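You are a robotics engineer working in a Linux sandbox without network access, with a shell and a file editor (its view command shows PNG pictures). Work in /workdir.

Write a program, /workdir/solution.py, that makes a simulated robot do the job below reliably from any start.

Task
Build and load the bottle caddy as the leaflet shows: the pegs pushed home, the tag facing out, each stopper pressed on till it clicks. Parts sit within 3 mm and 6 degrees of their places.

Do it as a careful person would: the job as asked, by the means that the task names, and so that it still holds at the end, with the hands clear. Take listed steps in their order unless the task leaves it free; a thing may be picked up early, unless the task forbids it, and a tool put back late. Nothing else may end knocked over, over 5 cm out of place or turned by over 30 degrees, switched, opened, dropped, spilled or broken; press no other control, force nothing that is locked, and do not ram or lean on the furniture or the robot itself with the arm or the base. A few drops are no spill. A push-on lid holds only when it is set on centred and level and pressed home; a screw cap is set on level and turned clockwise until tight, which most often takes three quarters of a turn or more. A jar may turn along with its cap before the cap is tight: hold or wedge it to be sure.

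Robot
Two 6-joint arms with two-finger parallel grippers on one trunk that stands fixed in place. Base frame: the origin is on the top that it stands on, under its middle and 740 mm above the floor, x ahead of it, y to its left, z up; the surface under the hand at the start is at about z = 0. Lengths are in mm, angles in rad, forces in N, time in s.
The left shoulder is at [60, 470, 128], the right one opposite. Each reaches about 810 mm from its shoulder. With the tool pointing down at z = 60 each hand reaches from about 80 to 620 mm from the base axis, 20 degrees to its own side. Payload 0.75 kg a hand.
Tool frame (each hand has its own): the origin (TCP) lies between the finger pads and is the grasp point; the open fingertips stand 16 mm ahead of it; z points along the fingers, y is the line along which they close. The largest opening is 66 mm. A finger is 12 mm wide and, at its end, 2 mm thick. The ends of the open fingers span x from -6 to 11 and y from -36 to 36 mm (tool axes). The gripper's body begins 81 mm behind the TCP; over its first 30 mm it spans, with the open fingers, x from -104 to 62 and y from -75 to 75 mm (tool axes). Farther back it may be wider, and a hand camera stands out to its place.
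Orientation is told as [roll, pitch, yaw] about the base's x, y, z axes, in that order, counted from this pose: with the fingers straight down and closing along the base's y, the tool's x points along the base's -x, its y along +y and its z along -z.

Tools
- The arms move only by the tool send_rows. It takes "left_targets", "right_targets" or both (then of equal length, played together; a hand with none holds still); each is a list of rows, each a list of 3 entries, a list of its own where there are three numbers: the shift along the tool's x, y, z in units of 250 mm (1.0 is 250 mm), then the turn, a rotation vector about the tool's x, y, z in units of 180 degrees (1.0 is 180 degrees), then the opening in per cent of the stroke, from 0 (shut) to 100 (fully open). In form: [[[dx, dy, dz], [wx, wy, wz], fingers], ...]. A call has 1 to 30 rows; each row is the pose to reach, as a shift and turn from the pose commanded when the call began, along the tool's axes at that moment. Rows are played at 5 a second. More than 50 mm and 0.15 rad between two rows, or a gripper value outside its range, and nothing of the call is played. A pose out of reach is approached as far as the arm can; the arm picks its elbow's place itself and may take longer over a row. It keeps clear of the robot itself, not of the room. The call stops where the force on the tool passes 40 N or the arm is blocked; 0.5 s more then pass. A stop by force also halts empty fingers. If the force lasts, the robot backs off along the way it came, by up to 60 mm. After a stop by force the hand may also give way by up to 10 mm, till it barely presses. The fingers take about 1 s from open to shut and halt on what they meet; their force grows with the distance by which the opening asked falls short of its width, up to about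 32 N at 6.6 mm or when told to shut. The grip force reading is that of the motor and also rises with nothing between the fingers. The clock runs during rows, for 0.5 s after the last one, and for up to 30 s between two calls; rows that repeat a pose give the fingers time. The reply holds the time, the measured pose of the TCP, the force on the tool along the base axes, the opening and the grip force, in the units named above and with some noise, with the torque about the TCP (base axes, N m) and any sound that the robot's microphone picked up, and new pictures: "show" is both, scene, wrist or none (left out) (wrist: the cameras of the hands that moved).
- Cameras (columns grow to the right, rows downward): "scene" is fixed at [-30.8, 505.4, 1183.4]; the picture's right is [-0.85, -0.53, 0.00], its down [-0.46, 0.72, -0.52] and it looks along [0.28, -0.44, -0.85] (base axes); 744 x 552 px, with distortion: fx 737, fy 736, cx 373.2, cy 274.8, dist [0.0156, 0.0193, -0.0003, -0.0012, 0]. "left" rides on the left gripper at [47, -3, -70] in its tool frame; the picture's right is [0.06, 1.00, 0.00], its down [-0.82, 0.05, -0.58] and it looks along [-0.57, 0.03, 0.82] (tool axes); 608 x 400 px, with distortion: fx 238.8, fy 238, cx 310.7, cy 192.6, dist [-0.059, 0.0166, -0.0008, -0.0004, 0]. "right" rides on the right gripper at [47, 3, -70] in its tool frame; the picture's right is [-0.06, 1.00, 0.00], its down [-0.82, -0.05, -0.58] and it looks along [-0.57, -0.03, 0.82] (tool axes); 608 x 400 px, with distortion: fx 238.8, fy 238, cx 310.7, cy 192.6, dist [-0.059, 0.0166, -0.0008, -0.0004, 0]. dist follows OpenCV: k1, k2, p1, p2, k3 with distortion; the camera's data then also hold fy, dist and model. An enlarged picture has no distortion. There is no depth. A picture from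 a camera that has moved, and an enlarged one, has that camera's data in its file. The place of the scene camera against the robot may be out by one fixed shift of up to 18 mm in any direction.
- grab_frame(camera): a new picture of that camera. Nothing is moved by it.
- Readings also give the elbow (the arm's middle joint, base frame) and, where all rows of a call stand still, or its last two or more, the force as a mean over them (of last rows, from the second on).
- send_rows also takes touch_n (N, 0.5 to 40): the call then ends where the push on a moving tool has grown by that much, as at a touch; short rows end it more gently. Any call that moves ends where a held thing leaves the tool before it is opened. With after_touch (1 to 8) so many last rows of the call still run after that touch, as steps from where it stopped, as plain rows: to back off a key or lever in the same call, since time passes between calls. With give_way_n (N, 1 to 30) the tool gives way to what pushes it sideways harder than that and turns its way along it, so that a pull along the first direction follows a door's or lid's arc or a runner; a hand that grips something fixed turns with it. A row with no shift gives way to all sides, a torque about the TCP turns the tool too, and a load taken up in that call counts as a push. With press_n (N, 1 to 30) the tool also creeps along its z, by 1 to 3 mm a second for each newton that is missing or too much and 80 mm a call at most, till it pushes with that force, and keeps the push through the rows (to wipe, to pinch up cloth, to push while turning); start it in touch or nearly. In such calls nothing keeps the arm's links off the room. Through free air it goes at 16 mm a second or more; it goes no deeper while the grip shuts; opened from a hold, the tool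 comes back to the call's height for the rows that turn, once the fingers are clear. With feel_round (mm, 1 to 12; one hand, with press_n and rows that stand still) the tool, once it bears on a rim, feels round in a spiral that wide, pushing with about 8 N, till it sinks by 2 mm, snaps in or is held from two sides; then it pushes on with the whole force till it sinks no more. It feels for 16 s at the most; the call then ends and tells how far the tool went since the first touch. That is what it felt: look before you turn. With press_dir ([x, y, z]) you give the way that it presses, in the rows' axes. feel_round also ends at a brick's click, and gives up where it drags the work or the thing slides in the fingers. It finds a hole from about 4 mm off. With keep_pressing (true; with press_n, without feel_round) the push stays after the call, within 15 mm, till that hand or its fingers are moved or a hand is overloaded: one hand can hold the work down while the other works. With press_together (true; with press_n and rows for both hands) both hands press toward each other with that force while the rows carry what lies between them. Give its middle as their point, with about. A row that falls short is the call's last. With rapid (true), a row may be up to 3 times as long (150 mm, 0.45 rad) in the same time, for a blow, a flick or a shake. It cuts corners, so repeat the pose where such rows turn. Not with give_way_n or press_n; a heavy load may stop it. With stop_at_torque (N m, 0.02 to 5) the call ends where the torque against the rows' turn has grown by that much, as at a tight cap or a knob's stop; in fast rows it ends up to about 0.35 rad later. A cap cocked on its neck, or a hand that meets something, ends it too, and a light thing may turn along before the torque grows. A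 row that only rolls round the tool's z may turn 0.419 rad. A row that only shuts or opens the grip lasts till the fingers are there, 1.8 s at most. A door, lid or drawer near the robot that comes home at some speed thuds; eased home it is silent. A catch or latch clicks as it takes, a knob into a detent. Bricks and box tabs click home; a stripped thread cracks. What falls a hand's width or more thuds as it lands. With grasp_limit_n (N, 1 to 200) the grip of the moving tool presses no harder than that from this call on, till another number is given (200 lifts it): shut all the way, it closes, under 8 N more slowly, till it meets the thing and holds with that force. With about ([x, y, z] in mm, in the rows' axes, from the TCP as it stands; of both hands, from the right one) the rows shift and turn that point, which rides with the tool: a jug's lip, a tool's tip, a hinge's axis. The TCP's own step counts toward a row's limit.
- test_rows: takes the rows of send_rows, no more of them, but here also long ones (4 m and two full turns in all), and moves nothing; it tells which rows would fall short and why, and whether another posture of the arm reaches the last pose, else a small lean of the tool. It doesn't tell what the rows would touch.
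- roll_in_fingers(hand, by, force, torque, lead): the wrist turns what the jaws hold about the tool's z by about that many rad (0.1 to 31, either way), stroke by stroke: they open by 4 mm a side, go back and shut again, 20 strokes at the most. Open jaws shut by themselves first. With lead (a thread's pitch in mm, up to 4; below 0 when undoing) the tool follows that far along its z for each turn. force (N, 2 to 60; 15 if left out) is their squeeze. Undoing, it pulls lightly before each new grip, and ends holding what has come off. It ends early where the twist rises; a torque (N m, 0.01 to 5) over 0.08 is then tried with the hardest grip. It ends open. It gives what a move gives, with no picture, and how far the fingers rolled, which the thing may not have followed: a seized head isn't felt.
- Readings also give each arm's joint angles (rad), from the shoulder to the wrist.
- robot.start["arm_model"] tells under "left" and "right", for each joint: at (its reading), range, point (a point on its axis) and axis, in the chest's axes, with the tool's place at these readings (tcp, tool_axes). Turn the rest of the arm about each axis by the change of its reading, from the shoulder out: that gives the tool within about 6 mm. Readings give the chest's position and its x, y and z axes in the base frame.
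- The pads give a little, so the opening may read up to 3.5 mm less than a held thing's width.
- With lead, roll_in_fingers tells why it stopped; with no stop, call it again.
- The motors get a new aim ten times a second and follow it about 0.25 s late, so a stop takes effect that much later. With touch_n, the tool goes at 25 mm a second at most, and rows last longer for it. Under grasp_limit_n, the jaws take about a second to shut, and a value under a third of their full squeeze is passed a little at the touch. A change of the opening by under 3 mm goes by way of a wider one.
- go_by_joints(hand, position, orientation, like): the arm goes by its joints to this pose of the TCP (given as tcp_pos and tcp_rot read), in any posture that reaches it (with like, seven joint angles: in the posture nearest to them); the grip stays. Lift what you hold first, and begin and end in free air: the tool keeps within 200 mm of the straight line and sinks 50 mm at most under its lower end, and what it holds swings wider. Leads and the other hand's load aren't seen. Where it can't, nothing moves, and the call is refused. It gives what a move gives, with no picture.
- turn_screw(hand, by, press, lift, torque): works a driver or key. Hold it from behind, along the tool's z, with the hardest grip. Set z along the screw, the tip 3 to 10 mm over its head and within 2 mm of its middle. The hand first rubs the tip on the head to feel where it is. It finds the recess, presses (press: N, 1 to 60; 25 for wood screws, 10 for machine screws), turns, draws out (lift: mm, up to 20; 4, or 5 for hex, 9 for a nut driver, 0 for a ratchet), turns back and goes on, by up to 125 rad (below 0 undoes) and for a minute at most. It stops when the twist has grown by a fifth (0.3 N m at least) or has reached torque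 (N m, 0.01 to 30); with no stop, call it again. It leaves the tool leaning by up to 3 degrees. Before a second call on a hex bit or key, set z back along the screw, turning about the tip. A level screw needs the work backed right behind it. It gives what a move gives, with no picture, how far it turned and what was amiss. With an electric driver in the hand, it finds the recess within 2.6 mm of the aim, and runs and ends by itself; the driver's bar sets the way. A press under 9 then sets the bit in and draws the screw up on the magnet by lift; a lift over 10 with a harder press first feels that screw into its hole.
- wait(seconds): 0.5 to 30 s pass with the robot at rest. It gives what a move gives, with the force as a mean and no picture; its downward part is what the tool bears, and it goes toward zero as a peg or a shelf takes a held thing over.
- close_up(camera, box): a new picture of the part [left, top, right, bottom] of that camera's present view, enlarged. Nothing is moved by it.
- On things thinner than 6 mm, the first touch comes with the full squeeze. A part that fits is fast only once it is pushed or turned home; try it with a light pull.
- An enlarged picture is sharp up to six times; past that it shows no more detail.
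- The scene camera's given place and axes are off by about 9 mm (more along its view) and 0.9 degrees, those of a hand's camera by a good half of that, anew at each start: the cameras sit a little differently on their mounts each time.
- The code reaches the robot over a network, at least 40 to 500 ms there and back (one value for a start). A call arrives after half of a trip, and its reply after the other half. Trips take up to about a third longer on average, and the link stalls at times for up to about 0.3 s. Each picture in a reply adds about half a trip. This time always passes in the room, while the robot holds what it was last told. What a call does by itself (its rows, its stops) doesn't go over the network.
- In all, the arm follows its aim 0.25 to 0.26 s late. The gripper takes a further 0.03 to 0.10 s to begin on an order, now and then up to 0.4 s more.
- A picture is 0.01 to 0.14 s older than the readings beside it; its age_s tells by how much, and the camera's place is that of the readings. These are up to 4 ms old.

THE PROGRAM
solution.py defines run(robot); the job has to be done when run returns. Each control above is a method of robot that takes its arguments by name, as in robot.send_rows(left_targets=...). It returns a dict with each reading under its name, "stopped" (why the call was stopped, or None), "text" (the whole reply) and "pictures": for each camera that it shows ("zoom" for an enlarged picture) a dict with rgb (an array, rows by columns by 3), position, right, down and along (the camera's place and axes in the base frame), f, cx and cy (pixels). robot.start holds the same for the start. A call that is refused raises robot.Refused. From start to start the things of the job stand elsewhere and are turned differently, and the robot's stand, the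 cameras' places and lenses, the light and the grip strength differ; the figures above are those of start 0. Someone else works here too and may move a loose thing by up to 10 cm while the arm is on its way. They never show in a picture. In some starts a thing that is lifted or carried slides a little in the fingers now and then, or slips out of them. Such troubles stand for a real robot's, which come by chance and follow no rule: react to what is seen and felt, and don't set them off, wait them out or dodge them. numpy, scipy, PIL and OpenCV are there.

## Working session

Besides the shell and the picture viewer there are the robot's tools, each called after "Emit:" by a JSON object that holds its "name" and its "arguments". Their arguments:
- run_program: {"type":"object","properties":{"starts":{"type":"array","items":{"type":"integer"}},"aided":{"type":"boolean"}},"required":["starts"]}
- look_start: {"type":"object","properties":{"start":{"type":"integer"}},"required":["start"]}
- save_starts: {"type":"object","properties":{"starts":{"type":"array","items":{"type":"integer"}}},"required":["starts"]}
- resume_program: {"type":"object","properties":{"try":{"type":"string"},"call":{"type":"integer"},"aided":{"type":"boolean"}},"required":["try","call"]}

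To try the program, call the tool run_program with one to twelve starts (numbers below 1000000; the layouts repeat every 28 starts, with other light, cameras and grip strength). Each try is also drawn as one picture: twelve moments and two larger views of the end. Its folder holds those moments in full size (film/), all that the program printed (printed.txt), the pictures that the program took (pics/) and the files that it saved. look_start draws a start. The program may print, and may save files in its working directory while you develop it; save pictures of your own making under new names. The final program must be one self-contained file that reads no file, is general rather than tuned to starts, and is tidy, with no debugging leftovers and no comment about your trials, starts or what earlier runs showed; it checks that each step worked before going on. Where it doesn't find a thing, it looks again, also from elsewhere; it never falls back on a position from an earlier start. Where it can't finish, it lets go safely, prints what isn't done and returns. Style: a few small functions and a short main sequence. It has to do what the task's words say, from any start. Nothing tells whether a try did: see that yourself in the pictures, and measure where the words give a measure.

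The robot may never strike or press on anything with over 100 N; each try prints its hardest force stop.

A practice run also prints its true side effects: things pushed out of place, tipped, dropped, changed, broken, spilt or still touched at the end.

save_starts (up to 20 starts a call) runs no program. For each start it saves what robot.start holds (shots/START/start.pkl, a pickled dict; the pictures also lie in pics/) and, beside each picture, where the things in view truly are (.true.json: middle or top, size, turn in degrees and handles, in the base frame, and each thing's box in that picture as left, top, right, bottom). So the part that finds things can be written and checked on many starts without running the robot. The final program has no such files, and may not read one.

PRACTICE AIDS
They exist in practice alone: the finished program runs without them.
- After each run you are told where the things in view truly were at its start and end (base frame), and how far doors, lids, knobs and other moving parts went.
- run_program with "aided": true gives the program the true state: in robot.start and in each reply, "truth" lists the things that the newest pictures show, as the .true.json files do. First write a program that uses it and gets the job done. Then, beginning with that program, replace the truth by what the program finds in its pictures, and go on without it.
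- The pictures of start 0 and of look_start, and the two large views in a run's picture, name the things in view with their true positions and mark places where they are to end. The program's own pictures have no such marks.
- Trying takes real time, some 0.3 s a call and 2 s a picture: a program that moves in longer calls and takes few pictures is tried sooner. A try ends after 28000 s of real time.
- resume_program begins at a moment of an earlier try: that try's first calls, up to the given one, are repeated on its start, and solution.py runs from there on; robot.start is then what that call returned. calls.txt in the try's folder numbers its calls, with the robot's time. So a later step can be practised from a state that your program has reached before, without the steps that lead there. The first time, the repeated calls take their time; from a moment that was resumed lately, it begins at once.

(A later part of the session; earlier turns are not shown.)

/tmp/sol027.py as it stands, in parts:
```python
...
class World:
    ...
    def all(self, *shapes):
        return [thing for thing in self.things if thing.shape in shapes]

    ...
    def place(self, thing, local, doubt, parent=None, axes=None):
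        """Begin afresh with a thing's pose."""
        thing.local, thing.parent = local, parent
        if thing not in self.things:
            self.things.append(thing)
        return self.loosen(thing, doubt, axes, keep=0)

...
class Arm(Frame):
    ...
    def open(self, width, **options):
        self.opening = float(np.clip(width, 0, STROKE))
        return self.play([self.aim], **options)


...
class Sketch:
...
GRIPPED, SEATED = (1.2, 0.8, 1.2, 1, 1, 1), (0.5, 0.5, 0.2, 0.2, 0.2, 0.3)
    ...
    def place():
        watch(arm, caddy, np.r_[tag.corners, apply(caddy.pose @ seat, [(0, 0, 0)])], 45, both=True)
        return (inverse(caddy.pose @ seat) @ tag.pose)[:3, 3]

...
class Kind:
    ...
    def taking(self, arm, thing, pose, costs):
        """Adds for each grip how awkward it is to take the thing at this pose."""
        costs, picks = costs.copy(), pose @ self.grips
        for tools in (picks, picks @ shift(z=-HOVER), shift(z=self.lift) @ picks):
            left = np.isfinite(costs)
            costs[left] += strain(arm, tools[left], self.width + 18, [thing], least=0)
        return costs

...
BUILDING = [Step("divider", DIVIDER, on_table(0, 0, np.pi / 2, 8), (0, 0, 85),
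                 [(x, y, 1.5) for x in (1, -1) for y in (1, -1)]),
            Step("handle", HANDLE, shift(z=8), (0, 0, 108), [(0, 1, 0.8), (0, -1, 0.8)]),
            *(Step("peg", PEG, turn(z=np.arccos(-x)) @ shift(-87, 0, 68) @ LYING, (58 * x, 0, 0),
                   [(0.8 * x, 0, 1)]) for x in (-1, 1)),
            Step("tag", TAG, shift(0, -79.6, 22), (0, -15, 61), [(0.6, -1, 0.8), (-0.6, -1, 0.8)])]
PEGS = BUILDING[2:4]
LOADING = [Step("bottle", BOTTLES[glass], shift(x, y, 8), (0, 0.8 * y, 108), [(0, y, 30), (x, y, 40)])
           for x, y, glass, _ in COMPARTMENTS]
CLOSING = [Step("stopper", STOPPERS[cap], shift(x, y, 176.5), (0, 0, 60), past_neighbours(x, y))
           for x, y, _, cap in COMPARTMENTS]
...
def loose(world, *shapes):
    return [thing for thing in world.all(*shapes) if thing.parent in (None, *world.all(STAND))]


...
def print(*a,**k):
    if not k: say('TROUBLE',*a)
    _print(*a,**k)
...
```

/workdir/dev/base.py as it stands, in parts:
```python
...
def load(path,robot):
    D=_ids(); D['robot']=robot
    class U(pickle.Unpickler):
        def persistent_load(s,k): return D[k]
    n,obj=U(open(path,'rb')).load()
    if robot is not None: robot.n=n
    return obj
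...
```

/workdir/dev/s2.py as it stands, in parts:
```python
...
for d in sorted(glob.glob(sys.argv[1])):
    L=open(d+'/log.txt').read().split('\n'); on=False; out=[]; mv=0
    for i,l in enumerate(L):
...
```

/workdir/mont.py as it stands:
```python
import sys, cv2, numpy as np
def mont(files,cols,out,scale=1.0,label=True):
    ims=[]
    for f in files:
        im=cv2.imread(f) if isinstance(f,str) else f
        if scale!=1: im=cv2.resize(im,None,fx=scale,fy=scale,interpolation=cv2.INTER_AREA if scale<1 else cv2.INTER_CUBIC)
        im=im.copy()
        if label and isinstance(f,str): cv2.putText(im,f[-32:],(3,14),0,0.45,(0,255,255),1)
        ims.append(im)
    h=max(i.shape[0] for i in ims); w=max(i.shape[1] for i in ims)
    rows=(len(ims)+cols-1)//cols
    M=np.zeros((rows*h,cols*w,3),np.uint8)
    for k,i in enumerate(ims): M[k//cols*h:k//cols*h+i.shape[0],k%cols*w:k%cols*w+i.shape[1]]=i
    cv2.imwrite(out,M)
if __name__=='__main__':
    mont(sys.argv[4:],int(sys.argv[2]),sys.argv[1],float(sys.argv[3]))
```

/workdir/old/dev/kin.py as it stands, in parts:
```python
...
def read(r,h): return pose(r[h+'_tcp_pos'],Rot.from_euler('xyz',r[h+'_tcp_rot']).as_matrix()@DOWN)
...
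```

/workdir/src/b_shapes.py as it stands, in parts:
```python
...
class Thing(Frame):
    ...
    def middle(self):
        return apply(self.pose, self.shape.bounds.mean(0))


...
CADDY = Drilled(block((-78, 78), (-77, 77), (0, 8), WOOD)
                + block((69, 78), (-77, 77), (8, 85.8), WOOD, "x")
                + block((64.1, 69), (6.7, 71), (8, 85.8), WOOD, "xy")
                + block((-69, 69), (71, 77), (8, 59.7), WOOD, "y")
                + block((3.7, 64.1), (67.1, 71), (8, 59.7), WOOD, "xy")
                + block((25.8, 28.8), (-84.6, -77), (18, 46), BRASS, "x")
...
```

```bash
cd /workdir && grep -H "RESULT peg" runs/027*/log.txt runs/026*/log.txt | cut -c1-170 | sed 's/runs\///; s/\/log.txt//' | head -70; ls runs/027_start225
```

```text
027_start225:RESULT peg [ 1.2 -0.3 -0.7 -0.4 -3.5 -15.6] [] TRUE ng peg tilt 16 yaw 174.0 z [55.0, 80.0]
027_start225:RESULT peg [ 1.2 -0.3 -0.5 -0.3 -3.5 -14.8] [] TRUE ng peg tilt 16 yaw 173.0 z [55.0, 80.0]
027_start225:RESULT peg [ 1.2 -1.1 -0.7 -1.9 -3.6 -2.6] [] TRUE ng peg tilt 4 yaw 169.0 z [57.0, 78.0]
027_start225:RESULT peg [ 1.2 -0.7 -0.7 -2.4 -3.4 0.9] [] TRUE ng peg tilt 4 yaw -17.0 z [57.0, 78.0]
027_start228:RESULT peg [ 1.2 -0.2 -0.6 -0.4 -3.8 0. ] [] TRUE ng peg tilt 4 yaw 107.0 z [57.0, 78.0]
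027_start228:RESULT peg [ 1.2 -0.1 -0.6 1.2 -3.5 -16.7] [] TRUE ng peg tilt 15 yaw -76.0 z [55.0, 80.0]
027_start228:RESULT peg [ 1.3 0.1 -0.8 1. -3.4 -16.4] [] TRUE ng peg tilt 15 yaw -82.0 z [55.0, 80.0]
027_start228:RESULT peg [ 1.2 -0.5 -0.3 1.1 -3.6 -5.5] [] TRUE ng peg tilt 5 yaw -81.0 z [57.0, 78.0]
027_start228:RESULT peg [ 1.2 -0.3 -0.4 -1. -3.5 9.9] [] TRUE ng peg tilt 9 yaw -77.0 z [56.0, 79.0]
027_start228:RESULT peg [ 1.2 -0.6 -0.2 -0.2 -3.6 2.2] [] TRUE ng peg tilt 4 yaw -77.0 z [57.0, 78.0]
027_start229:RESULT peg [ 1.2 -0.6 -0.5 -2.2 -3.8 4.8] [] TRUE ng peg tilt 7 yaw -104.0 z [56.0, 79.0]
027_start229:RESULT peg [ 1.2 -0.6 -0.5 0.2 -3.5 2.5] [] TRUE ng peg tilt 4 yaw -107.0 z [57.0, 78.0]
027_start229:RESULT peg [ 1.2 -0.9 -0.2 -0.9 -3.7 4.3] [] TRUE ng peg tilt 5 yaw 58.0 z [57.0, 78.0]
027_start229:RESULT peg [ 1.2 -0.6 -0.2 -0. -3.5 0.9] [] TRUE ng peg tilt 3 yaw 56.0 z [57.0, 78.0]
027_start230:RESULT peg [ 1.2 -0.7 -0.9 -0.6 -3.5 10.2] [] TRUE ng peg tilt 10 yaw 65.0 z [56.0, 79.0]
027_start230:RESULT peg [ 1.2 0.3 -0.3 -0.4 -3.9 -0.2] [] TRUE ng peg tilt 4 yaw 65.0 z [57.0, 78.0]
027_start230:RESULT peg [ 1.3 0.7 -0.9 0.8 -3.5 -3.1] [] TRUE ng peg tilt 6 yaw -111.0 z [57.0, 79.0]
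027_start232:RESULT peg [ 1.3 -0.1 -0.7 0.6 -3.4 -14.7] [] TRUE ng peg tilt 15 yaw -132.0 z [55.0, 80.0]
027_start232:RESULT peg [ 1.2 -0.2 -0.8 0.6 -3.5 -14.4] [] TRUE ng peg tilt 15 yaw -132.0 z [55.0, 80.0]
027_start232:RESULT peg [ 1.2 0.1 -0.8 0.4 -3.4 -14.8] [] TRUE ng peg tilt 15 yaw -132.0 z [55.0, 80.0]
027_start232:RESULT peg [ 1.2 -0. -0.8 0.5 -3.4 -14.7] [] TRUE ng peg tilt 15 yaw -132.0 z [55.0, 80.0]
027_start233:RESULT peg [ 1.2 -0.6 -0.2 -1. -3.5 0.9] [] TRUE ng peg tilt 3 yaw 80.0 z [57.0, 78.0]
027_start233:RESULT peg [ 1.2 -0.5 -0.5 -0.3 -4. 1.1] [] TRUE ng peg tilt 4 yaw -102.0 z [57.0, 78.0]
027_start235:RESULT peg [ 1.2 0.3 -0.2 0.3 -3.6 0.4] [] TRUE ng peg tilt 4 yaw -94.0 z [57.0, 78.0]
027_start235:RESULT peg [ 1.2 -0.5 -0.2 -0.6 -3.5 0.3] [] TRUE ng peg tilt 3 yaw 84.0 z [57.0, 78.0]
027_start236:RESULT peg [ 1.3 -0.4 -1. -0.6 -3.5 5.8] [] TRUE ng peg tilt 7 yaw -124.0 z [56.0, 79.0]
027_start236:RESULT peg [ 1.2 -0.4 -0.4 -1.3 -3.4 2.3] [] TRUE ng peg tilt 5 yaw -127.0 z [57.0, 79.0]
027_start236:RESULT peg [ 1.2 0.2 -0.3 0.6 -3.6 1.7] [] TRUE ng peg tilt 3 yaw 53.0 z [57.0, 78.0]
027_start238:RESULT peg [ 1.3 0.8 -0.8 1.3 -3.5 -2.5] [] TRUE ng peg tilt 5 yaw 140.0 z [57.0, 78.0]
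027_start238:RESULT peg [ 1.2 -0.5 -0.7 -0.9 -4.3 0.5] [] TRUE ng peg tilt 4 yaw -41.0 z [57.0, 78.0]
027_start239:RESULT peg [ 1.2 0.5 0.1 0.1 -3.4 0.4] [] TRUE ng peg tilt 3 yaw -152.0 z [57.0, 78.0]
027_start239:RESULT peg [ 1.2 0.5 -0.3 -0.1 -3.6 0.3] [] TRUE ng peg tilt 3 yaw 28.0 z [57.0, 78.0]
027_start240:RESULT peg [ 1.2 -0.6 -0.5 -1.8 -3.5 10.1] [] TRUE ng peg tilt 10 yaw -99.0 z [56.0, 79.0]
027_start240:RESULT peg [ 1.2 0.3 -0.6 1.2 -4. -15.9] [] TRUE ng peg tilt 15 yaw -103.0 z [55.0, 80.0]
027_start240:RESULT peg [ 1.2 -0.5 -0.4 -0.6 -3.5 -0.2] [] TRUE ng peg tilt 4 yaw -105.0 z [57.0, 78.0]
027_start240:RESULT peg [ 1.2 -0.6 -0.4 -0.4 -3.9 1. ] [] TRUE ng peg tilt 4 yaw 61.0 z [57.0, 78.0]
027_start241:RESULT peg [ 1.2 -0.5 -0.2 -0.2 -3.9 0.1] [] TRUE ng peg tilt 4 yaw 67.0 z [57.0, 78.0]
027_start241:RESULT peg [ 1.2 -0.4 -0.5 0.5 -3.4 0.5] [] TRUE ng peg tilt 4 yaw -116.0 z [57.0, 78.0]
026_start196:RESULT peg [ 1.3 0.4 -0.8 -0.6 -3.5 4.3] [] TRUE ng peg tilt 5 yaw 51.0 z [57.0, 78.0]
026_start196:RESULT peg [ 1.2 0.2 -0. -0.1 -3.6 0.1] [] TRUE ng peg tilt 3 yaw 52.0 z [57.0, 78.0]
026_start196:RESULT peg [ 1.2 -0.9 -0.5 -0.9 -3.5 0.4] [] TRUE ng peg tilt 4 yaw -130.0 z [57.0, 78.0]
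026_start198:RESULT peg [ 1.3 0.4 -0.5 0.2 -3.6 2.2] [] TRUE ng peg tilt 4 yaw -95.0 z [57.0, 78.0]
026_start198:RESULT peg [ 1.2 -0.6 -0.4 -1.5 -3.9 1.9] [] TRUE ng peg tilt 3 yaw 85.0 z [57.0, 78.0]
026_start199:RESULT peg [ 1.2 0.6 -0.2 -0.1 -3.9 2.1] [] TRUE ng peg tilt 4 yaw -108.0 z [57.0, 78.0]
026_start199:RESULT peg [ 1.2 -0.7 -0.2 0.5 -4.3 0.2] [] TRUE ng peg tilt 3 yaw 74.0 z [57.0, 78.0]
026_start203:RESULT peg [ 1.3 -0.7 -0.6 -0.9 -3.5 -0.7] [] TRUE ng peg tilt 4 yaw -118.0 z [57.0, 78.0]
026_start203:RESULT peg [ 1.2 0.7 -0.1 -0. -3.6 0.7] [] TRUE ng peg tilt 3 yaw 44.0 z [57.0, 78.0]
026_start206:RESULT peg [ 1.2 0.4 -0.1 -0.1 -3.4 0.9] [] TRUE ng peg tilt 4 yaw -147.0 z [57.0, 78.0]
026_start206:RESULT peg [ 1.3 -0.3 -0.9 -1.9 -3.5 2.9] [] TRUE ng peg tilt 4 yaw 36.0 z [57.0, 78.0]
026_start209:RESULT peg [ 1.2 -0.3 -0.6 -0.8 -3.5 11.6] [] TRUE ng peg tilt 13 yaw -95.0 z [55.0, 80.0]
026_start209:RESULT peg [ 1.2 0.3 -0. -0.4 -3.7 2.9] [] TRUE ng peg tilt 4 yaw -95.0 z [57.0, 78.0]
026_start209:RESULT peg [ 1.2 0.6 -0.5 0.8 -3.4 -14.6] [] TRUE ng peg tilt 15 yaw 100.0 z [55.0, 80.0]
026_start209:RESULT peg [ 1.2 -0.2 -0.4 0.6 -3.5 -4.2] [] TRUE ng peg tilt 6 yaw 99.0 z [57.0, 79.0]
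026_start209:RESULT peg [ 1.2 -0.8 -0.6 -1.2 -3.9 0.2] [] TRUE ng peg tilt 4 yaw 99.0 z [57.0, 78.0]
026_start210:RESULT peg [ 1.2 0.5 -0.2 -0.7 -3.5 0.9] [] TRUE ng peg tilt 3 yaw 138.0 z [57.0, 78.0]
026_start215:RESULT peg [ 1.3 -0.5 -0.8 1.1 -3.5 -2.8] [] TRUE ng peg tilt 5 yaw 4.0 z [57.0, 78.0]
026_start215:RESULT peg [ 1.2 -0.4 -0.2 -0.3 -3.6 0.4] [] TRUE ng peg tilt 4 yaw 162.0 z [57.0, 78.0]
026_start216:RESULT peg [ 1.3 0.8 -2.2 1.6 -3.5 -13.4] [] TRUE ng peg tilt 16 yaw -102.0 z [55.0, 80.0]
026_start216:RESULT peg [ 1.2 -0.3 0. 0.6 -3.4 -6.6] [] TRUE ng peg tilt 6 yaw -101.0 z [57.0, 79.0]
026_start216:RESULT peg [ 1.2 -0.4 -0.2 -0.3 -3.5 -1.3] [] TRUE ng peg tilt 4 yaw -101.0 z [57.0, 78.0]
026_start216:RESULT peg [ 1.2 -0.5 -0.4 -0.8 -3.5 1.4] [] TRUE ng peg tilt 4 yaw 114.0 z [57.0, 78.0]
026_start217:RESULT peg [ 1.2 -0.6 -0.5 -1.9 -3.5 15.3] [] TRUE ng peg tilt 15 yaw 39.0 z [55.0, 80.0]
026_start217:RESULT peg [ 1.2 0.4 -0. -0.6 -3.6 0.2] [] TRUE ng peg tilt 3 yaw 39.0 z [57.0, 78.0]
026_start217:RESULT peg [ 1.2 0.5 -0.4 0. -3.5 0.8] [] TRUE ng peg tilt 5 yaw -141.0 z [57.0, 78.0]
026_start220:RESULT peg [ 1.2 0.5 -0.2 0.1 -3.6 3.3] [] TRUE ng peg tilt 5 yaw -151.0 z [57.0, 79.0]
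026_start220:RESULT peg [ 1.2 0.2 -0.1 0.4 -3.8 1.4] [] TRUE ng peg tilt 4 yaw 40.0 z [57.0, 78.0]
026_start222:RESULT peg [ 1.2 -0.3 -0.3 1.1 -3.7 -7.1] [] TRUE ng peg tilt 6 yaw -76.0 z [57.0, 79.0]
026_start222:RESULT peg [ 1.2 -0.5 -0.2 0.7 -3.7 -2.2] [] TRUE ng peg tilt 4 yaw -74.0 z [57.0, 78.0]
026_start222:RESULT peg [ 1.2 -0.5 -0.1 0.6 -3.6 -1.3] [] TRUE ng peg tilt 4 yaw 105.0 z [57.0, 78.0]
calls.txt
ck.txt
film
film.png
log.txt
o_001.png
o_002.png
o_003.png
o_004.png
o_005.png
o_006.png
o_007.png
o_008.png
o_009.png
o_010.png
o_011.png
o_012.png
o_013.png
o_014.png
o_015.png
o_016.png
o_017.png
o_018.png
o_019.png
o_020.png
o_021.png
o_022.png
o_023.png
o_024.png
o_025.png
o_026.png
o_027.png
o_028.png
o_029.png
o_030.png
o_031.png
o_032.png
o_033.png
o_034.png
o_035.png
o_036.png
o_037.png
o_038.png
o_039.png
o_040.png
o_041.png
o_042.png
o_043.png
o_044.png
o_045.png
o_046.png
o_047.png
o_048.png
o_049.png
o_050.png
o_051.png
o_052.png
o_053.png
o_054.png
o_055.png
o_056.png
o_057.png
o_058.png
o_059.png
o_060.png
o_061.png
o_062.png
o_063.png
o_064.png
o_065.png
o_066.png
o_067.png
o_068.png
o_069.png
o_070.png
o_071.png
o_072.png
o_073.png
o_074.png
o_075.png
o_076.png
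o_077.png
o_078.png
o_079.png
o_080.png
o_081.png
o_082.png
o_083.png
o_084.png
o_085.png
o_086.png
o_087.png
o_088.png
o_089.png
o_090.png
o_091.png
o_092.png
o_093.png
o_094.png
o_095.png
o_096.png
o_097.png
o_098.png
o_099.png
o_100.png
o_101.png
o_102.png
o_103.png
o_104.png
o_105.png
o_106.png
o_107.png
o_108.png
o_109.png
o_110.png
o_111.png
o_112.png
o_113.png
o_114.png
o_115.png
o_116.png
o_117.png
o_118.png
o_119.png
o_120.png
o_121.png
o_122.png
o_123.png
o_124.png
o_125.png
o_126.png
o_127.png
o_128.png
o_129.png
o_130.png
o_131.png
o_132.png
o_133.png
o_134.png
o_135.png
o_136.png
o_137.png
o_138.png
o_139.png
o_140.png
o_141.png
o_142.png
o_143.png
o_144.png
o_145.png
o_146.png
o_147.png
o_148.png
o_149.png
o_150.png
o_151.png
o_152.png
o_153.png
o_154.png
o_155.png
o_156.png
o_157.png
o_158.png
o_159.png
o_160.png
o_161.png
o_162.png
o_163.png
o_164.png
o_165.png
o_166.png
o_167.png
o_168.png
o_169.png
o_170.png
o_171.png
o_172.png
o_173.png
o_174.png
o_175.png
o_176.png
o_177.png
o_178.png
o_179.png
o_180.png
o_181.png
pics
printed.txt
solution.py
step0.ck
step1.ck
step10.ck
step11.ck
step12.ck
step2.ck
step3.ck
step4.ck
step5.ck
step6.ck
step7.ck
step8.ck
step9.ck
stock.pkl
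survey.pkl
touch.pkl
```

```bash
cd /workdir; cat dev/sub.py
```

```text
def sub(f,a,b):
    f='/workdir/'+f; s=open(f).read(); assert s.count(a)==1,(f,a,s.count(a)); open(f,'w').write(s.replace(a,b))
def cut(f,a,b,new):
    f='/workdir/'+f; s=open(f).read(); i=s.index(a); j=s.index(b,i) if b else len(s); open(f,'w').write(s[:i]+new+s[j:])
```

```bash
cd /workdir && sed -n '/^#DEV/,$p' dev/base.py; sed -n 1,30p dev/base.py | cut -c1-160; grep -n "PEG\b\|^PEG\|LYING" src/b_shapes.py src/a_geometry.py; cat src/d_kinematics.py
```

```text
#DEV
import os,pickle,json,sys,time
np.set_printoptions(precision=2,suppress=True,linewidth=200)
sys.path.insert(0,'/workdir')
from mont import mont
def loadpic(f):
    p=json.load(open(f[:-4]+'.json')); p={k:(np.array(v) if isinstance(v,list) else v) for k,v in p.items()}
    p['rgb']=cv2.imread(f)[:,:,::-1].copy(); return p
def truth(s):
    T={}
    for c in ['scene','left','right']:
        for t in json.load(open(f'/workdir/shots/{s}/pics/000_{c}.true.json'))['things']:
            T[(t['name'],tuple(t['centre']))]=t
    return list(T.values())
def tw(T):
    t=to_twist(T); t[3:]/=DEG; return t
def overlay(view,things,others=None,k=1,txt=''):
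    im=cv2.resize(view.rgb[:,:,::-1],None,fx=k,fy=k,interpolation=cv2.INTER_CUBIC)
    for t in things:
        P,u,n,ch=visible_edges(view,t,things if others is None else others)
        for p,c in zip(u,ch.any(1)):
            x,y=np.round((p+.5)*k-.5).astype(int); im[y:y+1+(k>1.5),x:x+1+(k>1.5)]=(0,255,0) if c else (255,0,255)
    cv2.putText(im,txt,(3,14),0,0.5,(0,255,255),1)
    return im
def darkmask(v):
    g=cv2.GaussianBlur(v.rgb.astype(np.float32),(0,0),1.5)
    m=((g.max(2)<75)&(g[...,0]<g[...,2]+6)).astype(np.uint8)
    m=cv2.morphologyEx(m,cv2.MORPH_OPEN,np.ones((5,5)))
    v.free[cv2.dilate(m,np.ones((11,11)))>0]=0
def thing_of(t):
    n=t['name']; x,y,z=t['centre']; P=on_table(x,y,t['yaw']*DEG,t['foot_top_z'][0])
    if n=='bottle caddy': return Thing(n,CADDY,P@shift(y=3.8))
    if n=='cross divider': return Thing(n,DIVIDER,P@turn(z=-np.pi/2))
    if n=='locking peg': return Thing(n,PEG,P@shift(-12.5,0,9)@turn(y=np.pi/2))
    if 'small' in n: return Thing(n,BOTTLES[BROWN if 'brown' in n else GREEN],P)
    if n.endswith('stopper'): return Thing(n,STOPPERS[YELLOW if 'yel' in n else WHITE],P@shift(z=28)@turn(x=np.pi) if t['tilt']>150 else P)
    S={'handle board':HANDLE,'chalk tag':TAG,'slotted board stand':STAND,'stopper block':STRIP}.get(n)
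    return S and Thing(n,S,P)
def rectify(v,F,x0,x1,y0,y1,k):
    X,Y=np.meshgrid(np.arange(x0,x1,1/k),np.arange(y1,y0,-1/k))
    im=v.sample(v.project(apply(F,np.dstack([X,Y,0*X])))).clip(0,255)[:,:,::-1]
    im=(255*(im/255)**0.7).astype(np.uint8).copy()
    st=10 if k<8 else 2
    for x in range(x0-x0%st,x1,st):
        for y in range(y0-y0%st,y1+1,st): cv2.circle(im,(round((x-x0)*k),round((y1-y)*k)),1 if x%(5*st)==0 or y%(5*st)==0 else 0,(0,255,255) if x*y else (0,0,255),-1)
    return im
def readpose(r,h):
    M=shift(*r[h+'_tcp_pos']); M[:3,:3]=Rotation.from_euler('xyz',r[h+'_tcp_rot']).as_matrix(); return M@DOWN
def true_things(T):
    out=[x for x in map(thing_of,T) if x]
    for t in T:
        if t['name']=='leaflet': out.append(Thing('leaflet',LEAFLET,on_table(*t['centre'][:2],t['yaw']*DEG)@shift(y=-95)@turn(x=-28*DEG)))
    return out
class Counted:
    def __init__(s,r,n=0): s.r=r; s.n=n; s.start=r.start; s.Refused=r.Refused; s.last=r.start
    def __getattr__(s,k):
        f=getattr(s.r,k)
        def g(**a):
            s.n+=1; s.last=f(**a); return s.last
        return g
def _ids():
    G=globals(); D={k:v for k,v in G.items() if isinstance(v,(Shape,Thing)) and k.isupper() or isinstance(v,type) and v.__module__==Shape.__module__ or type(v)==type(_ids) and v.__module__==Shape.__module__}
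    D.update({f'B{k}':v for k,v in BOTTLES.items()}); D.update({f'S{k}':v for k,v in STOPPERS.items()}); return D
def save(name,robot,obj):
    D={id(v):k for k,v in _ids().items()}; D[id(robot)]='robot'
    class P(pickle.Pickler):
        def persistent_id(s,o): return D.get(id(o))
    with open(f'{name}.ck','wb') as f: P(f).dump((robot.n,obj))
    open('ck.txt','a').write(f'{name} {robot.n}\n')
def load(path,robot):
    D=_ids(); D['robot']=robot
    class U(pickle.Unpickler):
        def persistent_load(s,k): return D[k]
    n,obj=U(open(path,'rb')).load()
    if robot is not None: robot.n=n
    return obj
def say(*a): print(*[' '.join(str(x).split()) for x in a],file=open('log.txt','a'))
def snap(name,view,things,world):
    im=overlay(view,things,world.things,1,name); im[cv2.Canny(view.free*255,1,2)>0]=(0,255,255); cv2.imwrite(f'o_{name}.png',im,[cv2.IMWRITE_PNG_COMPRESSION,1])
import glob,os,pickle,json,sys
os.environ.setdefault('OPENBLAS_NUM_THREADS','1')
for _f in sorted(glob.glob('/workdir/src/*.py')):
    exec(compile(open(_f).read(),_f,'exec'),globals())
#DEV
import os,pickle,json,sys,time
np.set_printoptions(precision=2,suppress=True,linewidth=200)
sys.path.insert(0,'/workdir')
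from mont import mont
def loadpic(f):
    p=json.load(open(f[:-4]+'.json')); p={k:(np.array(v) if isinstance(v,list) else v) for k,v in p.items()}
    p['rgb']=cv2.imread(f)[:,:,::-1].copy(); return p
def truth(s):
    T={}
    for c in ['scene','left','right']:
        for t in json.load(open(f'/workdir/shots/{s}/pics/000_{c}.true.json'))['things']:
            T[(t['name'],tuple(t['centre']))]=t
    return list(T.values())
def tw(T):
    t=to_twist(T); t[3:]/=DEG; return t
def overlay(view,things,others=None,k=1,txt=''):
    im=cv2.resize(view.rgb[:,:,::-1],None,fx=k,fy=k,interpolation=cv2.INTER_CUBIC)
    for t in things:
        P,u,n,ch=visible_edges(view,t,things if others is None else others)
        for p,c in zip(u,ch.any(1)):
            x,y=np.round((p+.5)*k-.5).astype(int); im[y:y+1+(k>1.5),x:x+1+(k>1.5)]=(0,255,0) if c else (255,0,255)
    cv2.putText(im,txt,(3,14),0,0.5,(0,255,255),1)
    return im
def darkmask(v):
    g=cv2.GaussianBlur(v.rgb.astype(np.float32),(0,0),1.5)
src/b_shapes.py:164:PEG = Shape([part for half in 7.45 + 1.3 * np.eye(3) for part in block(*np.outer(half, (-1, 1)), RED)],


# ---------------------------------------------------------------- the arms' geometry and free paths

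UPPER_ARM, CRANK, FOREARM, HAND = np.hypot(300, 60), np.arctan2(60, 300), 300.0, 199.7
LOWEST = np.array([-2.6, -1.3, 0.45, -2.6, 0.25, -2.95])
HIGHEST = np.array([2.6, 1.17, 2.9, 2.6, 2.13, 2.95])
STROKE = 66.0


def chain(joints):
    """The frames of the six joints and of the tool, seen from the shoulder, for one posture or many."""
    joints = np.asarray(joints, float)
    frame, frames = np.eye(4), []
    for k, (a, b, length, bend) in enumerate([(0, 1, 0, 0), (2, 0, UPPER_ARM, CRANK), (2, 0, FOREARM, -CRANK),
                                              (0, 1, 0, 0), (2, 0, 0, 0), (0, 1, HAND, 0)]):
        spin = np.tile(np.eye(4), joints.shape[:-1] + (1, 1))
        spin[..., a, a] = spin[..., b, b] = np.cos(joints[..., k] + bend)
        spin[..., b, a] = np.sin(joints[..., k] + bend)
        spin[..., a, b] = -spin[..., b, a]
        frames.append(frame @ spin)
        frame = frames[-1] @ shift(z=length)
    return frames + [frame]


def posture(tool):
    """Joint angles for one tool pose or many; a pose out of reach gives angles out of range."""
    wrist = tool[..., :3, 3] - HAND * tool[..., :3, 2]
    far = np.clip(norm(wrist, axis=-1), 20, UPPER_ARM + FOREARM - 1e-6)
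    waist = np.arctan2(wrist[..., 1], wrist[..., 0])
    slope = np.arctan2(norm(wrist[..., :2], axis=-1), wrist[..., 2])
    upper = slope - np.arccos((UPPER_ARM ** 2 + far ** 2 - FOREARM ** 2) / (2 * UPPER_ARM * far)) - CRANK
    lower = slope + np.arccos((FOREARM ** 2 + far ** 2 - UPPER_ARM ** 2) / (2 * FOREARM * far))
    joints = np.stack([waist, upper, lower - upper] + [0 * waist] * 3, -1)
    rest = np.swapaxes(chain(joints)[2], -1, -2)[..., :3, :3] @ tool[..., :3, :3]
    joints[..., 3] = np.arctan2(rest[..., 1, 2], rest[..., 0, 2])
    joints[..., 4] = np.arccos(np.clip(rest[..., 2, 2], -1, 1))
    joints[..., 5] = np.arctan2(rest[..., 2, 1], -rest[..., 2, 0])
    return joints


def joint_effects(joints, point):
    """Columns of the shift of a point and the turn of the tool for a turn of each joint."""
    frames = chain(joints)
    axes = np.array([frame[:3, k] for frame, k in zip(frames, (2, 1, 1, 2, 1, 2))])
    return np.c_[np.cross(axes, point - np.array(frames)[:6, :3, 3]), axes].T


def joint_room(joints):
    """How far the joints are from their ends, or the wrist from standing right over the shoulder."""
    outward = np.sin(joints[..., 1] + CRANK) + np.sin(joints[..., 1] + joints[..., 2])
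    return np.minimum(np.minimum(joints - LOWEST, HIGHEST - joints).min(-1), 2 * outward - 0.4)


def foot_gap(joints):
    """About how far the hand is from where the robot stops it short of the arm's own foot."""
    guard = np.array([(3, 37, -20, 1), (3, -37, -20, 1), (-5, 31, -98, 1), (-5, -31, -98, 1)])
    x, y, z, _ = np.moveaxis(chain(joints)[6] @ guard.T, -2, 0)
    return (norm([x, y, np.maximum(z + 88, 0)], axis=0) - (135, 135, 165, 165)).min(-1)


def hand_balls(opening):
    """Balls (x, y, z, radius) that cover the fingers, rail, cameras and wrist."""
    finger = [(0, 1, 14, 2), (6, 1, 14, 2), (-1, 3, 7, 3.5), (6, 3, 7, 3.5), (-3, 5, -1, 5), (7, 5, -1, 5),
              (-5, 8, -12, 7), (9, 8, -12, 7), (-8, 12, -26, 10), (11, 12, -26, 10),
              (-14, 18, -48, 16), (15, 18, -48, 16), (0, 20, -68, 20)]
    balls = [(x, side * (y + opening / 2), z, r) for x, y, z, r in finger for side in (1, -1)]
    balls += [(x, y, -93, 16) for x in (-18, 12) for y in (-62, -37, -12, 12, 37, 62)]
    balls += [(50, 0, -78, 17), (-86, 0, -117, 28), (-50, 0, -125, 24), (-10, 0, -120, 30),
              (0, 0, -155, 38), (0, 0, -200, 36)]
    return np.array(balls, float)


def shape_balls(shape):
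    """Balls that roughly fill a shape that is carried."""
    balls = list(np.insert(shape.points[::len(shape.points) // 70 + 1], 3, 0.5, axis=1))
    if len(shape.profile):
        radii, heights = shape.profile[:, :2].T
        zs = np.linspace(heights[0] + radii[2], heights[-1] - radii[-2], 8)
        balls += [(0, 0, z, r) for z, r in zip(zs, np.interp(zs, heights, radii))]
        balls += [(0.8 * radii[2] * np.cos(a), 0.8 * radii[2] * np.sin(a), heights[0] + radii[2] / 5, radii[2] / 4)
                  for a in np.arange(10) * np.pi / 5]
    return np.array(balls)


def gaps(thing, points):
    """Distance from points to a thing."""
    local = apply(inverse(thing.pose), points)
    shape = thing.shape
    outside = np.maximum(shape.bounds[0] - local, local - shape.bounds[1])
    gap = norm(np.maximum(outside, 0), axis=-1)
    near = gap < 80
    local = local[near]
    outside = np.maximum(shape.boxes[:, 0] - local[:, None], local[:, None] - shape.boxes[:, 1])
    parts = norm(np.maximum(outside, 0), axis=-1) + np.minimum(outside.max(-1), 0)
    if len(shape.profile):
        z = np.linspace(shape.profile[0, 1] + 0.3, shape.profile[-1, 1] - 0.3, 16)
        wide = norm(local[:, :2], axis=1)[:, None] - np.interp(z, shape.profile[:, 1], shape.profile[:, 0])
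        parts = np.c_[parts, np.hypot(np.maximum(wide, 0), local[:, 2:] - z)]
    gap[near] = parts.min(1)
    return gap
```

```bash
cd /workdir && cat dev/m_peg.py; for d in runs/028*; do echo $d; grep -E "PEGS|TRUE|TEST" $d/log.txt | cut -c1-150 | head -24; done | head -80
```

```text
_do0,_push0,_call0=_do,push,Arm.call
def _heard(a,c,**k):
    r=_call0(a,c,**k)
    for l in r['text'].split('\n'):
        if 'heard' in l: say('HEARD',l[:150])
    return r
Arm.call=_heard
HARD=[0]
def push(p,most,beyond=7): return _push0(p,most+(15 if HARD[0] and len(p)>1 else 0),beyond+(15 if HARD[0] and len(p)>1 else 0))
def is_askew(*a): return False
def _do(arms,st,c):
    HARD[0]=st is PEGS[1]
    _do0(arms,st,c); r=arms[0].robot
    if st in PEGS:
        for k in range(9):
            T={}
            for cam in ('left','right'): x=r.grab_frame(camera=cam); T.update({(t['name'],*t['centre']):t for t in x['truth']})
            say('WAIT %.0f'%r.wait(seconds=4+2*k)['time_s'],*['%s %s/%s'%(t['name'][-5:],t['tilt'],t['yaw']) for t in T.values() if t['name'][-3:] in('peg','ddy') and t['centre'][2]>30])
    if st is PEGS[1]: raise Lost('enough')
runs/028_start199
RESULT divider [-0.3 -0.4 -0.4 0.1 0.1 0.2] [] TRUE ivider tilt 0 yaw 72.0 z [8.0, 74.0]
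RESULT handle [-0.2 0.2 0.1 -0.1 0. 0. ] [] TRUE board tilt 0 yaw -108.0 z [8.0, 176.0]
RESULT peg [ 1.2 -0.4 -0.7 -1.7 -3.2 11.5] [] TRUE ng peg tilt 12 yaw -105.0 z [56.0, 80.0]
RESULT peg [ 1.2 -0.1 -0.5 -1.1 -3.3 16.1] [] TRUE ng peg tilt 15 yaw 74.0 z [55.0, 80.0]
runs/028_start239
RESULT divider [ 0.2 0.4 -0.3 -0.1 0.1 -0. ] [] TRUE ivider tilt 0 yaw 15.0 z [8.0, 74.0]
RESULT handle [-0.5 -0.1 -0.3 0. -0. 0. ] [] TRUE board tilt 0 yaw 15.0 z [8.0, 176.0]
RESULT peg [ 1.2 0.3 -0. -0.1 -3.5 -0.9] [] TRUE ng peg tilt 4 yaw -155.0 z [57.0, 78.0]
RESULT peg [ 1.2 -0.3 -0.5 -0.6 -3.3 15.3] [] TRUE ng peg tilt 15 yaw 25.0 z [55.0, 80.0]
runs/028_start241
RESULT divider [-0.1 0. 0.3 0.1 -0.1 -0.1] [] TRUE ivider tilt 0 yaw 58.0 z [8.0, 74.0]
RESULT handle [ 0.3 -0.1 -0.5 0.1 0.2 -0.2] [] TRUE board tilt 0 yaw -122.0 z [8.0, 176.0]
RESULT peg [ 1.2 0.5 -0.3 0.2 -3.5 -2.2] [] TRUE ng peg tilt 4 yaw 57.0 z [57.0, 78.0]
RESULT peg [ 1.2 0.2 -0.2 0. -3.6 -1.3] [] TRUE ng peg tilt 4 yaw -113.0 z [57.0, 78.0]
```

```bash
cd /workdir && for d in runs/028*; do echo $d; grep -E "WAIT" $d/log.txt | cut -c1-110 | sed 's/g peg//g; s/caddy 0/c/' | tr '\n' '|'; echo; done; sed -n 160,168p src/b_shapes.py; grep -n "LYING =" src/*.py
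cat > dev/t5.py <<'E'
exec(open('/workdir/dev/base.py').read())
for d in sorted(glob.glob('/workdir/runs/02[567]_*')):
    if not os.path.exists(d+'/step12.ck'): continue
    try: arms,parts=load(d+'/step12.ck',None)
    except Exception as e: print(d,e); continue
    w=arms[0].world; c,=w.all(CADDY)
    for s,p in zip(BUILDING+LOADING+CLOSING,parts): s.part=p
    for s in CLOSING:
        if s.part is None:
            s.part=loose(w,s.shape)[0]; w.place(s.part,s.seat,SEATED,c)
    out=[]
    for s in PEGS:
        w.place(s.part,s.seat,SEATED,c)
        for a in arms:
            a.failed_takes=[]
            k=s.kind.taking(a,s.part,s.part.pose,s.costs); out.append('%s %.1f'%(a.side[0],k.min()))
    print(d[-12:],c.middle.round(),out)
E
python3 dev/t5.py
```

```text
runs/028_start199
WAIT 315 c/-108.0  12/-105.0|WAIT 322 c/-108.0  12/-105.0|WAIT 330 c/-108.0  12/-105.0|WAIT 341 c/-108.0  12/-105.0|WAIT 354 c/-108.0  12/-105.0|WAIT 368 c/-108.0  12/-105.0|WAIT 385 c/-108.0  12/-105.0|WAIT 404 c/-108.0  12/-105.0|WAIT 425 c/-108.0  12/-105.0|WAIT 566 c/-107.0  15/74.0  15/-105.0|WAIT 573 c/-107.0  15/74.0  15/-105.0|WAIT 582 c/-107.0  15/74.0  15/-105.0|WAIT 592 c/-107.0  15/74.0  15/-105.0|WAIT 605 c/-107.0  15/74.0  15/-105.0|WAIT 620 c/-107.0  15/74.0  15/-105.0|WAIT 637 c/-107.0  15/74.0  15/-105.0|WAIT 655 c/-107.0  15/74.0  15/-105.0|WAIT 676 c/-107.0  15/74.0  15/-105.0|
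runs/028_start239
WAIT 349 c/-155.0  4/-155.0|WAIT 356 c/-155.0  4/-155.0|WAIT 365 c/-155.0  4/-155.0|WAIT 376 c/-155.0  4/-155.0|WAIT 389 c/-155.0  4/-155.0|WAIT 404 c/-155.0  4/-155.0|WAIT 421 c/-155.0  4/-155.0|WAIT 440 c/-155.0  4/-155.0|WAIT 461 c/-155.0  4/-155.0|WAIT 599 c/-155.0  15/-155.0  15/25.0|WAIT 606 c/-155.0  15/-155.0  15/25.0|WAIT 614 c/-155.0  15/-155.0  15/25.0|WAIT 625 c/-155.0  15/-155.0  15/25.0|WAIT 638 c/-155.0  15/-155.0  15/25.0|WAIT 653 c/-155.0  15/-155.0  15/25.0|WAIT 670 c/-155.0  15/-155.0  15/25.0|WAIT 689 c/-155.0  15/-155.0  15/25.0|WAIT 710 c/-155.0  15/-155.0  15/25.0|
runs/028_start241
WAIT 362 c/57.0  4/57.0|WAIT 369 c/57.0  4/57.0|WAIT 378 c/57.0  4/57.0|WAIT 389 c/57.0  4/57.0|WAIT 402 c/57.0  4/57.0|WAIT 417 c/57.0  4/57.0|WAIT 434 c/57.0  4/57.0|WAIT 453 c/57.0  4/57.0|WAIT 474 c/57.0  4/57.0|WAIT 645 c/67.0  4/-113.0  15/66.0|WAIT 652 c/67.0  4/-113.0  15/66.0|WAIT 661 c/67.0  4/-113.0  15/66.0|WAIT 672 c/67.0  4/-113.0  15/66.0|WAIT 685 c/67.0  4/-113.0  15/66.0|WAIT 700 c/67.0  4/-113.0  15/66.0|WAIT 717 c/67.0  4/-113.0  15/66.0|WAIT 736 c/67.0  4/-113.0  15/66.0|WAIT 756 c/67.0  4/-113.0  15/66.0|
               + block((43, 68.3), (-6, 6), (120, 148), WALNUT, "x") + block((-60, 60), (-6, 6), (148, 168), WALNUT),
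               spacing=2, blind=lambda p: ((abs(p[:, 0]) > 48) & (p[:, 2] > 147))
               | ((abs(abs(p[:, 0]) - 38) < 6) & (abs(p[:, 2] - 134) < 15)))
TAG = Shape(block((-24.9, 24.9), (-1.95, 1.95), (0, 62), SLATE), spacing=1.5)
PEG = Shape([part for half in 7.45 + 1.3 * np.eye(3) for part in block(*np.outer(half, (-1, 1)), RED)],
            [(3, 8.6, WOOD), (3, 32, WOOD), (1.8, 34, WOOD), (0, 34, WOOD)], spacing=1.2, rounded=True)
STRIP = Shape(block((-22, 22), (-100, 100), (0, 16), WOOD))
BOTTLES = {glass: bottle_shape(glass) for glass in (BROWN, GREEN)}
STOPPERS = {cap: stopper_shape(cap) for cap in (YELLOW, WHITE)}
src/h_find.py:11:LYING = turn(y=np.pi / 2)
025_start147 [254.   6.  43.] ['l 1.5', 'r inf', 'l inf', 'r 1.6']
025_start162 [229.  33.  43.] ['l 2.3', 'r inf', 'l inf', 'r 1.5']
025_start163 [228. -43.  43.] ['l 1.5', 'r inf', 'l inf', 'r 1.6']
025_start164 [177.  67.  43.] ['l 1.4', 'r inf', 'l 2.4', 'r 1.6']
025_start165 [375.  48.  43.] ['l inf', 'r 1.6', 'l 1.9', 'r inf']
025_start166 [301.  59.  43.] ['l 1.9', 'r inf', 'l inf', 'r 1.4']
025_start170 [183.  62.  43.] ['l 1.8', 'r inf', 'l inf', 'r 1.9']
025_start171 [236.   7.  43.] ['l 1.5', 'r inf', 'l inf', 'r 2.2']
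025_start172 [265.  71.  43.] ['l inf', 'r 1.5', 'l 2.0', 'r inf']
025_start173 [206.  38.  43.] ['l 1.5', 'r inf', 'l inf', 'r 2.1']
025_start174 [369.  66.  43.] ['l inf', 'r 1.7', 'l 1.4', 'r inf']
025_start176 [379.  63.  43.] ['l 1.6', 'r inf', 'l inf', 'r 1.8']
026_start196 [291.  17.  43.] ['l inf', 'r 2.1', 'l 1.4', 'r inf']
026_start198 [189.  55.  42.] ['l 1.8', 'r inf', 'l inf', 'r 1.9']
026_start199 [239.  10.  43.] ['l 1.5', 'r inf', 'l inf', 'r 2.2']
026_start203 [261.   1.  43.] ['l 1.4', 'r inf', 'l inf', 'r 1.7']
026_start206 [230.  49.  43.] ['l 1.5', 'r inf', 'l 1.8', 'r 1.5']
026_start209 [381.  73.  43.] ['l 1.6', 'r inf', 'l inf', 'r 1.5']
026_start215 [245.  -5.  43.] ['l 1.4', 'r 1.7', 'l inf', 'r 2.3']
026_start216 [366.   0.  43.] ['l 2.0', 'r inf', 'l inf', 'r 1.5']
026_start217 [205.  59.  43.] ['l 2.1', 'r 1.5', 'l 1.4', 'r inf']
026_start220 [192.  53.  43.] ['l 1.4', 'r inf', 'l inf', 'r 1.5']
026_start222 [301.  66.  43.] ['l 1.4', 'r inf', 'l inf', 'r 1.4']
027_start225 [226.  -5.  43.] ['l inf', 'r 1.7', 'l 1.4', 'r 1.7']
027_start228 [289.  59.  43.] ['l inf', 'r 1.5', 'l 1.9', 'r inf']
027_start229 [207.  25.  43.] ['l 1.4', 'r inf', 'l inf', 'r 1.8']
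027_start230 [378.  73.  43.] ['l inf', 'r 1.7', 'l 1.4', 'r inf']
027_start233 [389.  61.  43.] ['l inf', 'r 1.6', 'l 1.4', 'r inf']
027_start235 [288.  92.  43.] ['l 1.5', 'r inf', 'l inf', 'r 1.7']
027_start236 [249. -43.  43.] ['l 1.4', 'r inf', 'l inf', 'r 2.1']
027_start238 [389. -74.  43.] ['l inf', 'r inf', 'l 1.4', 'r 1.5']
027_start239 [313.  29.  43.] ['l 2.2', 'r inf', 'l 1.9', 'r 1.5']
027_start240 [284. 120.  43.] ['l 1.4', 'r inf', 'l 2.6', 'r 1.7']
027_start241 [162.   2.  43.] ['l inf', 'r 1.9', 'l 1.5', 'r inf']
```

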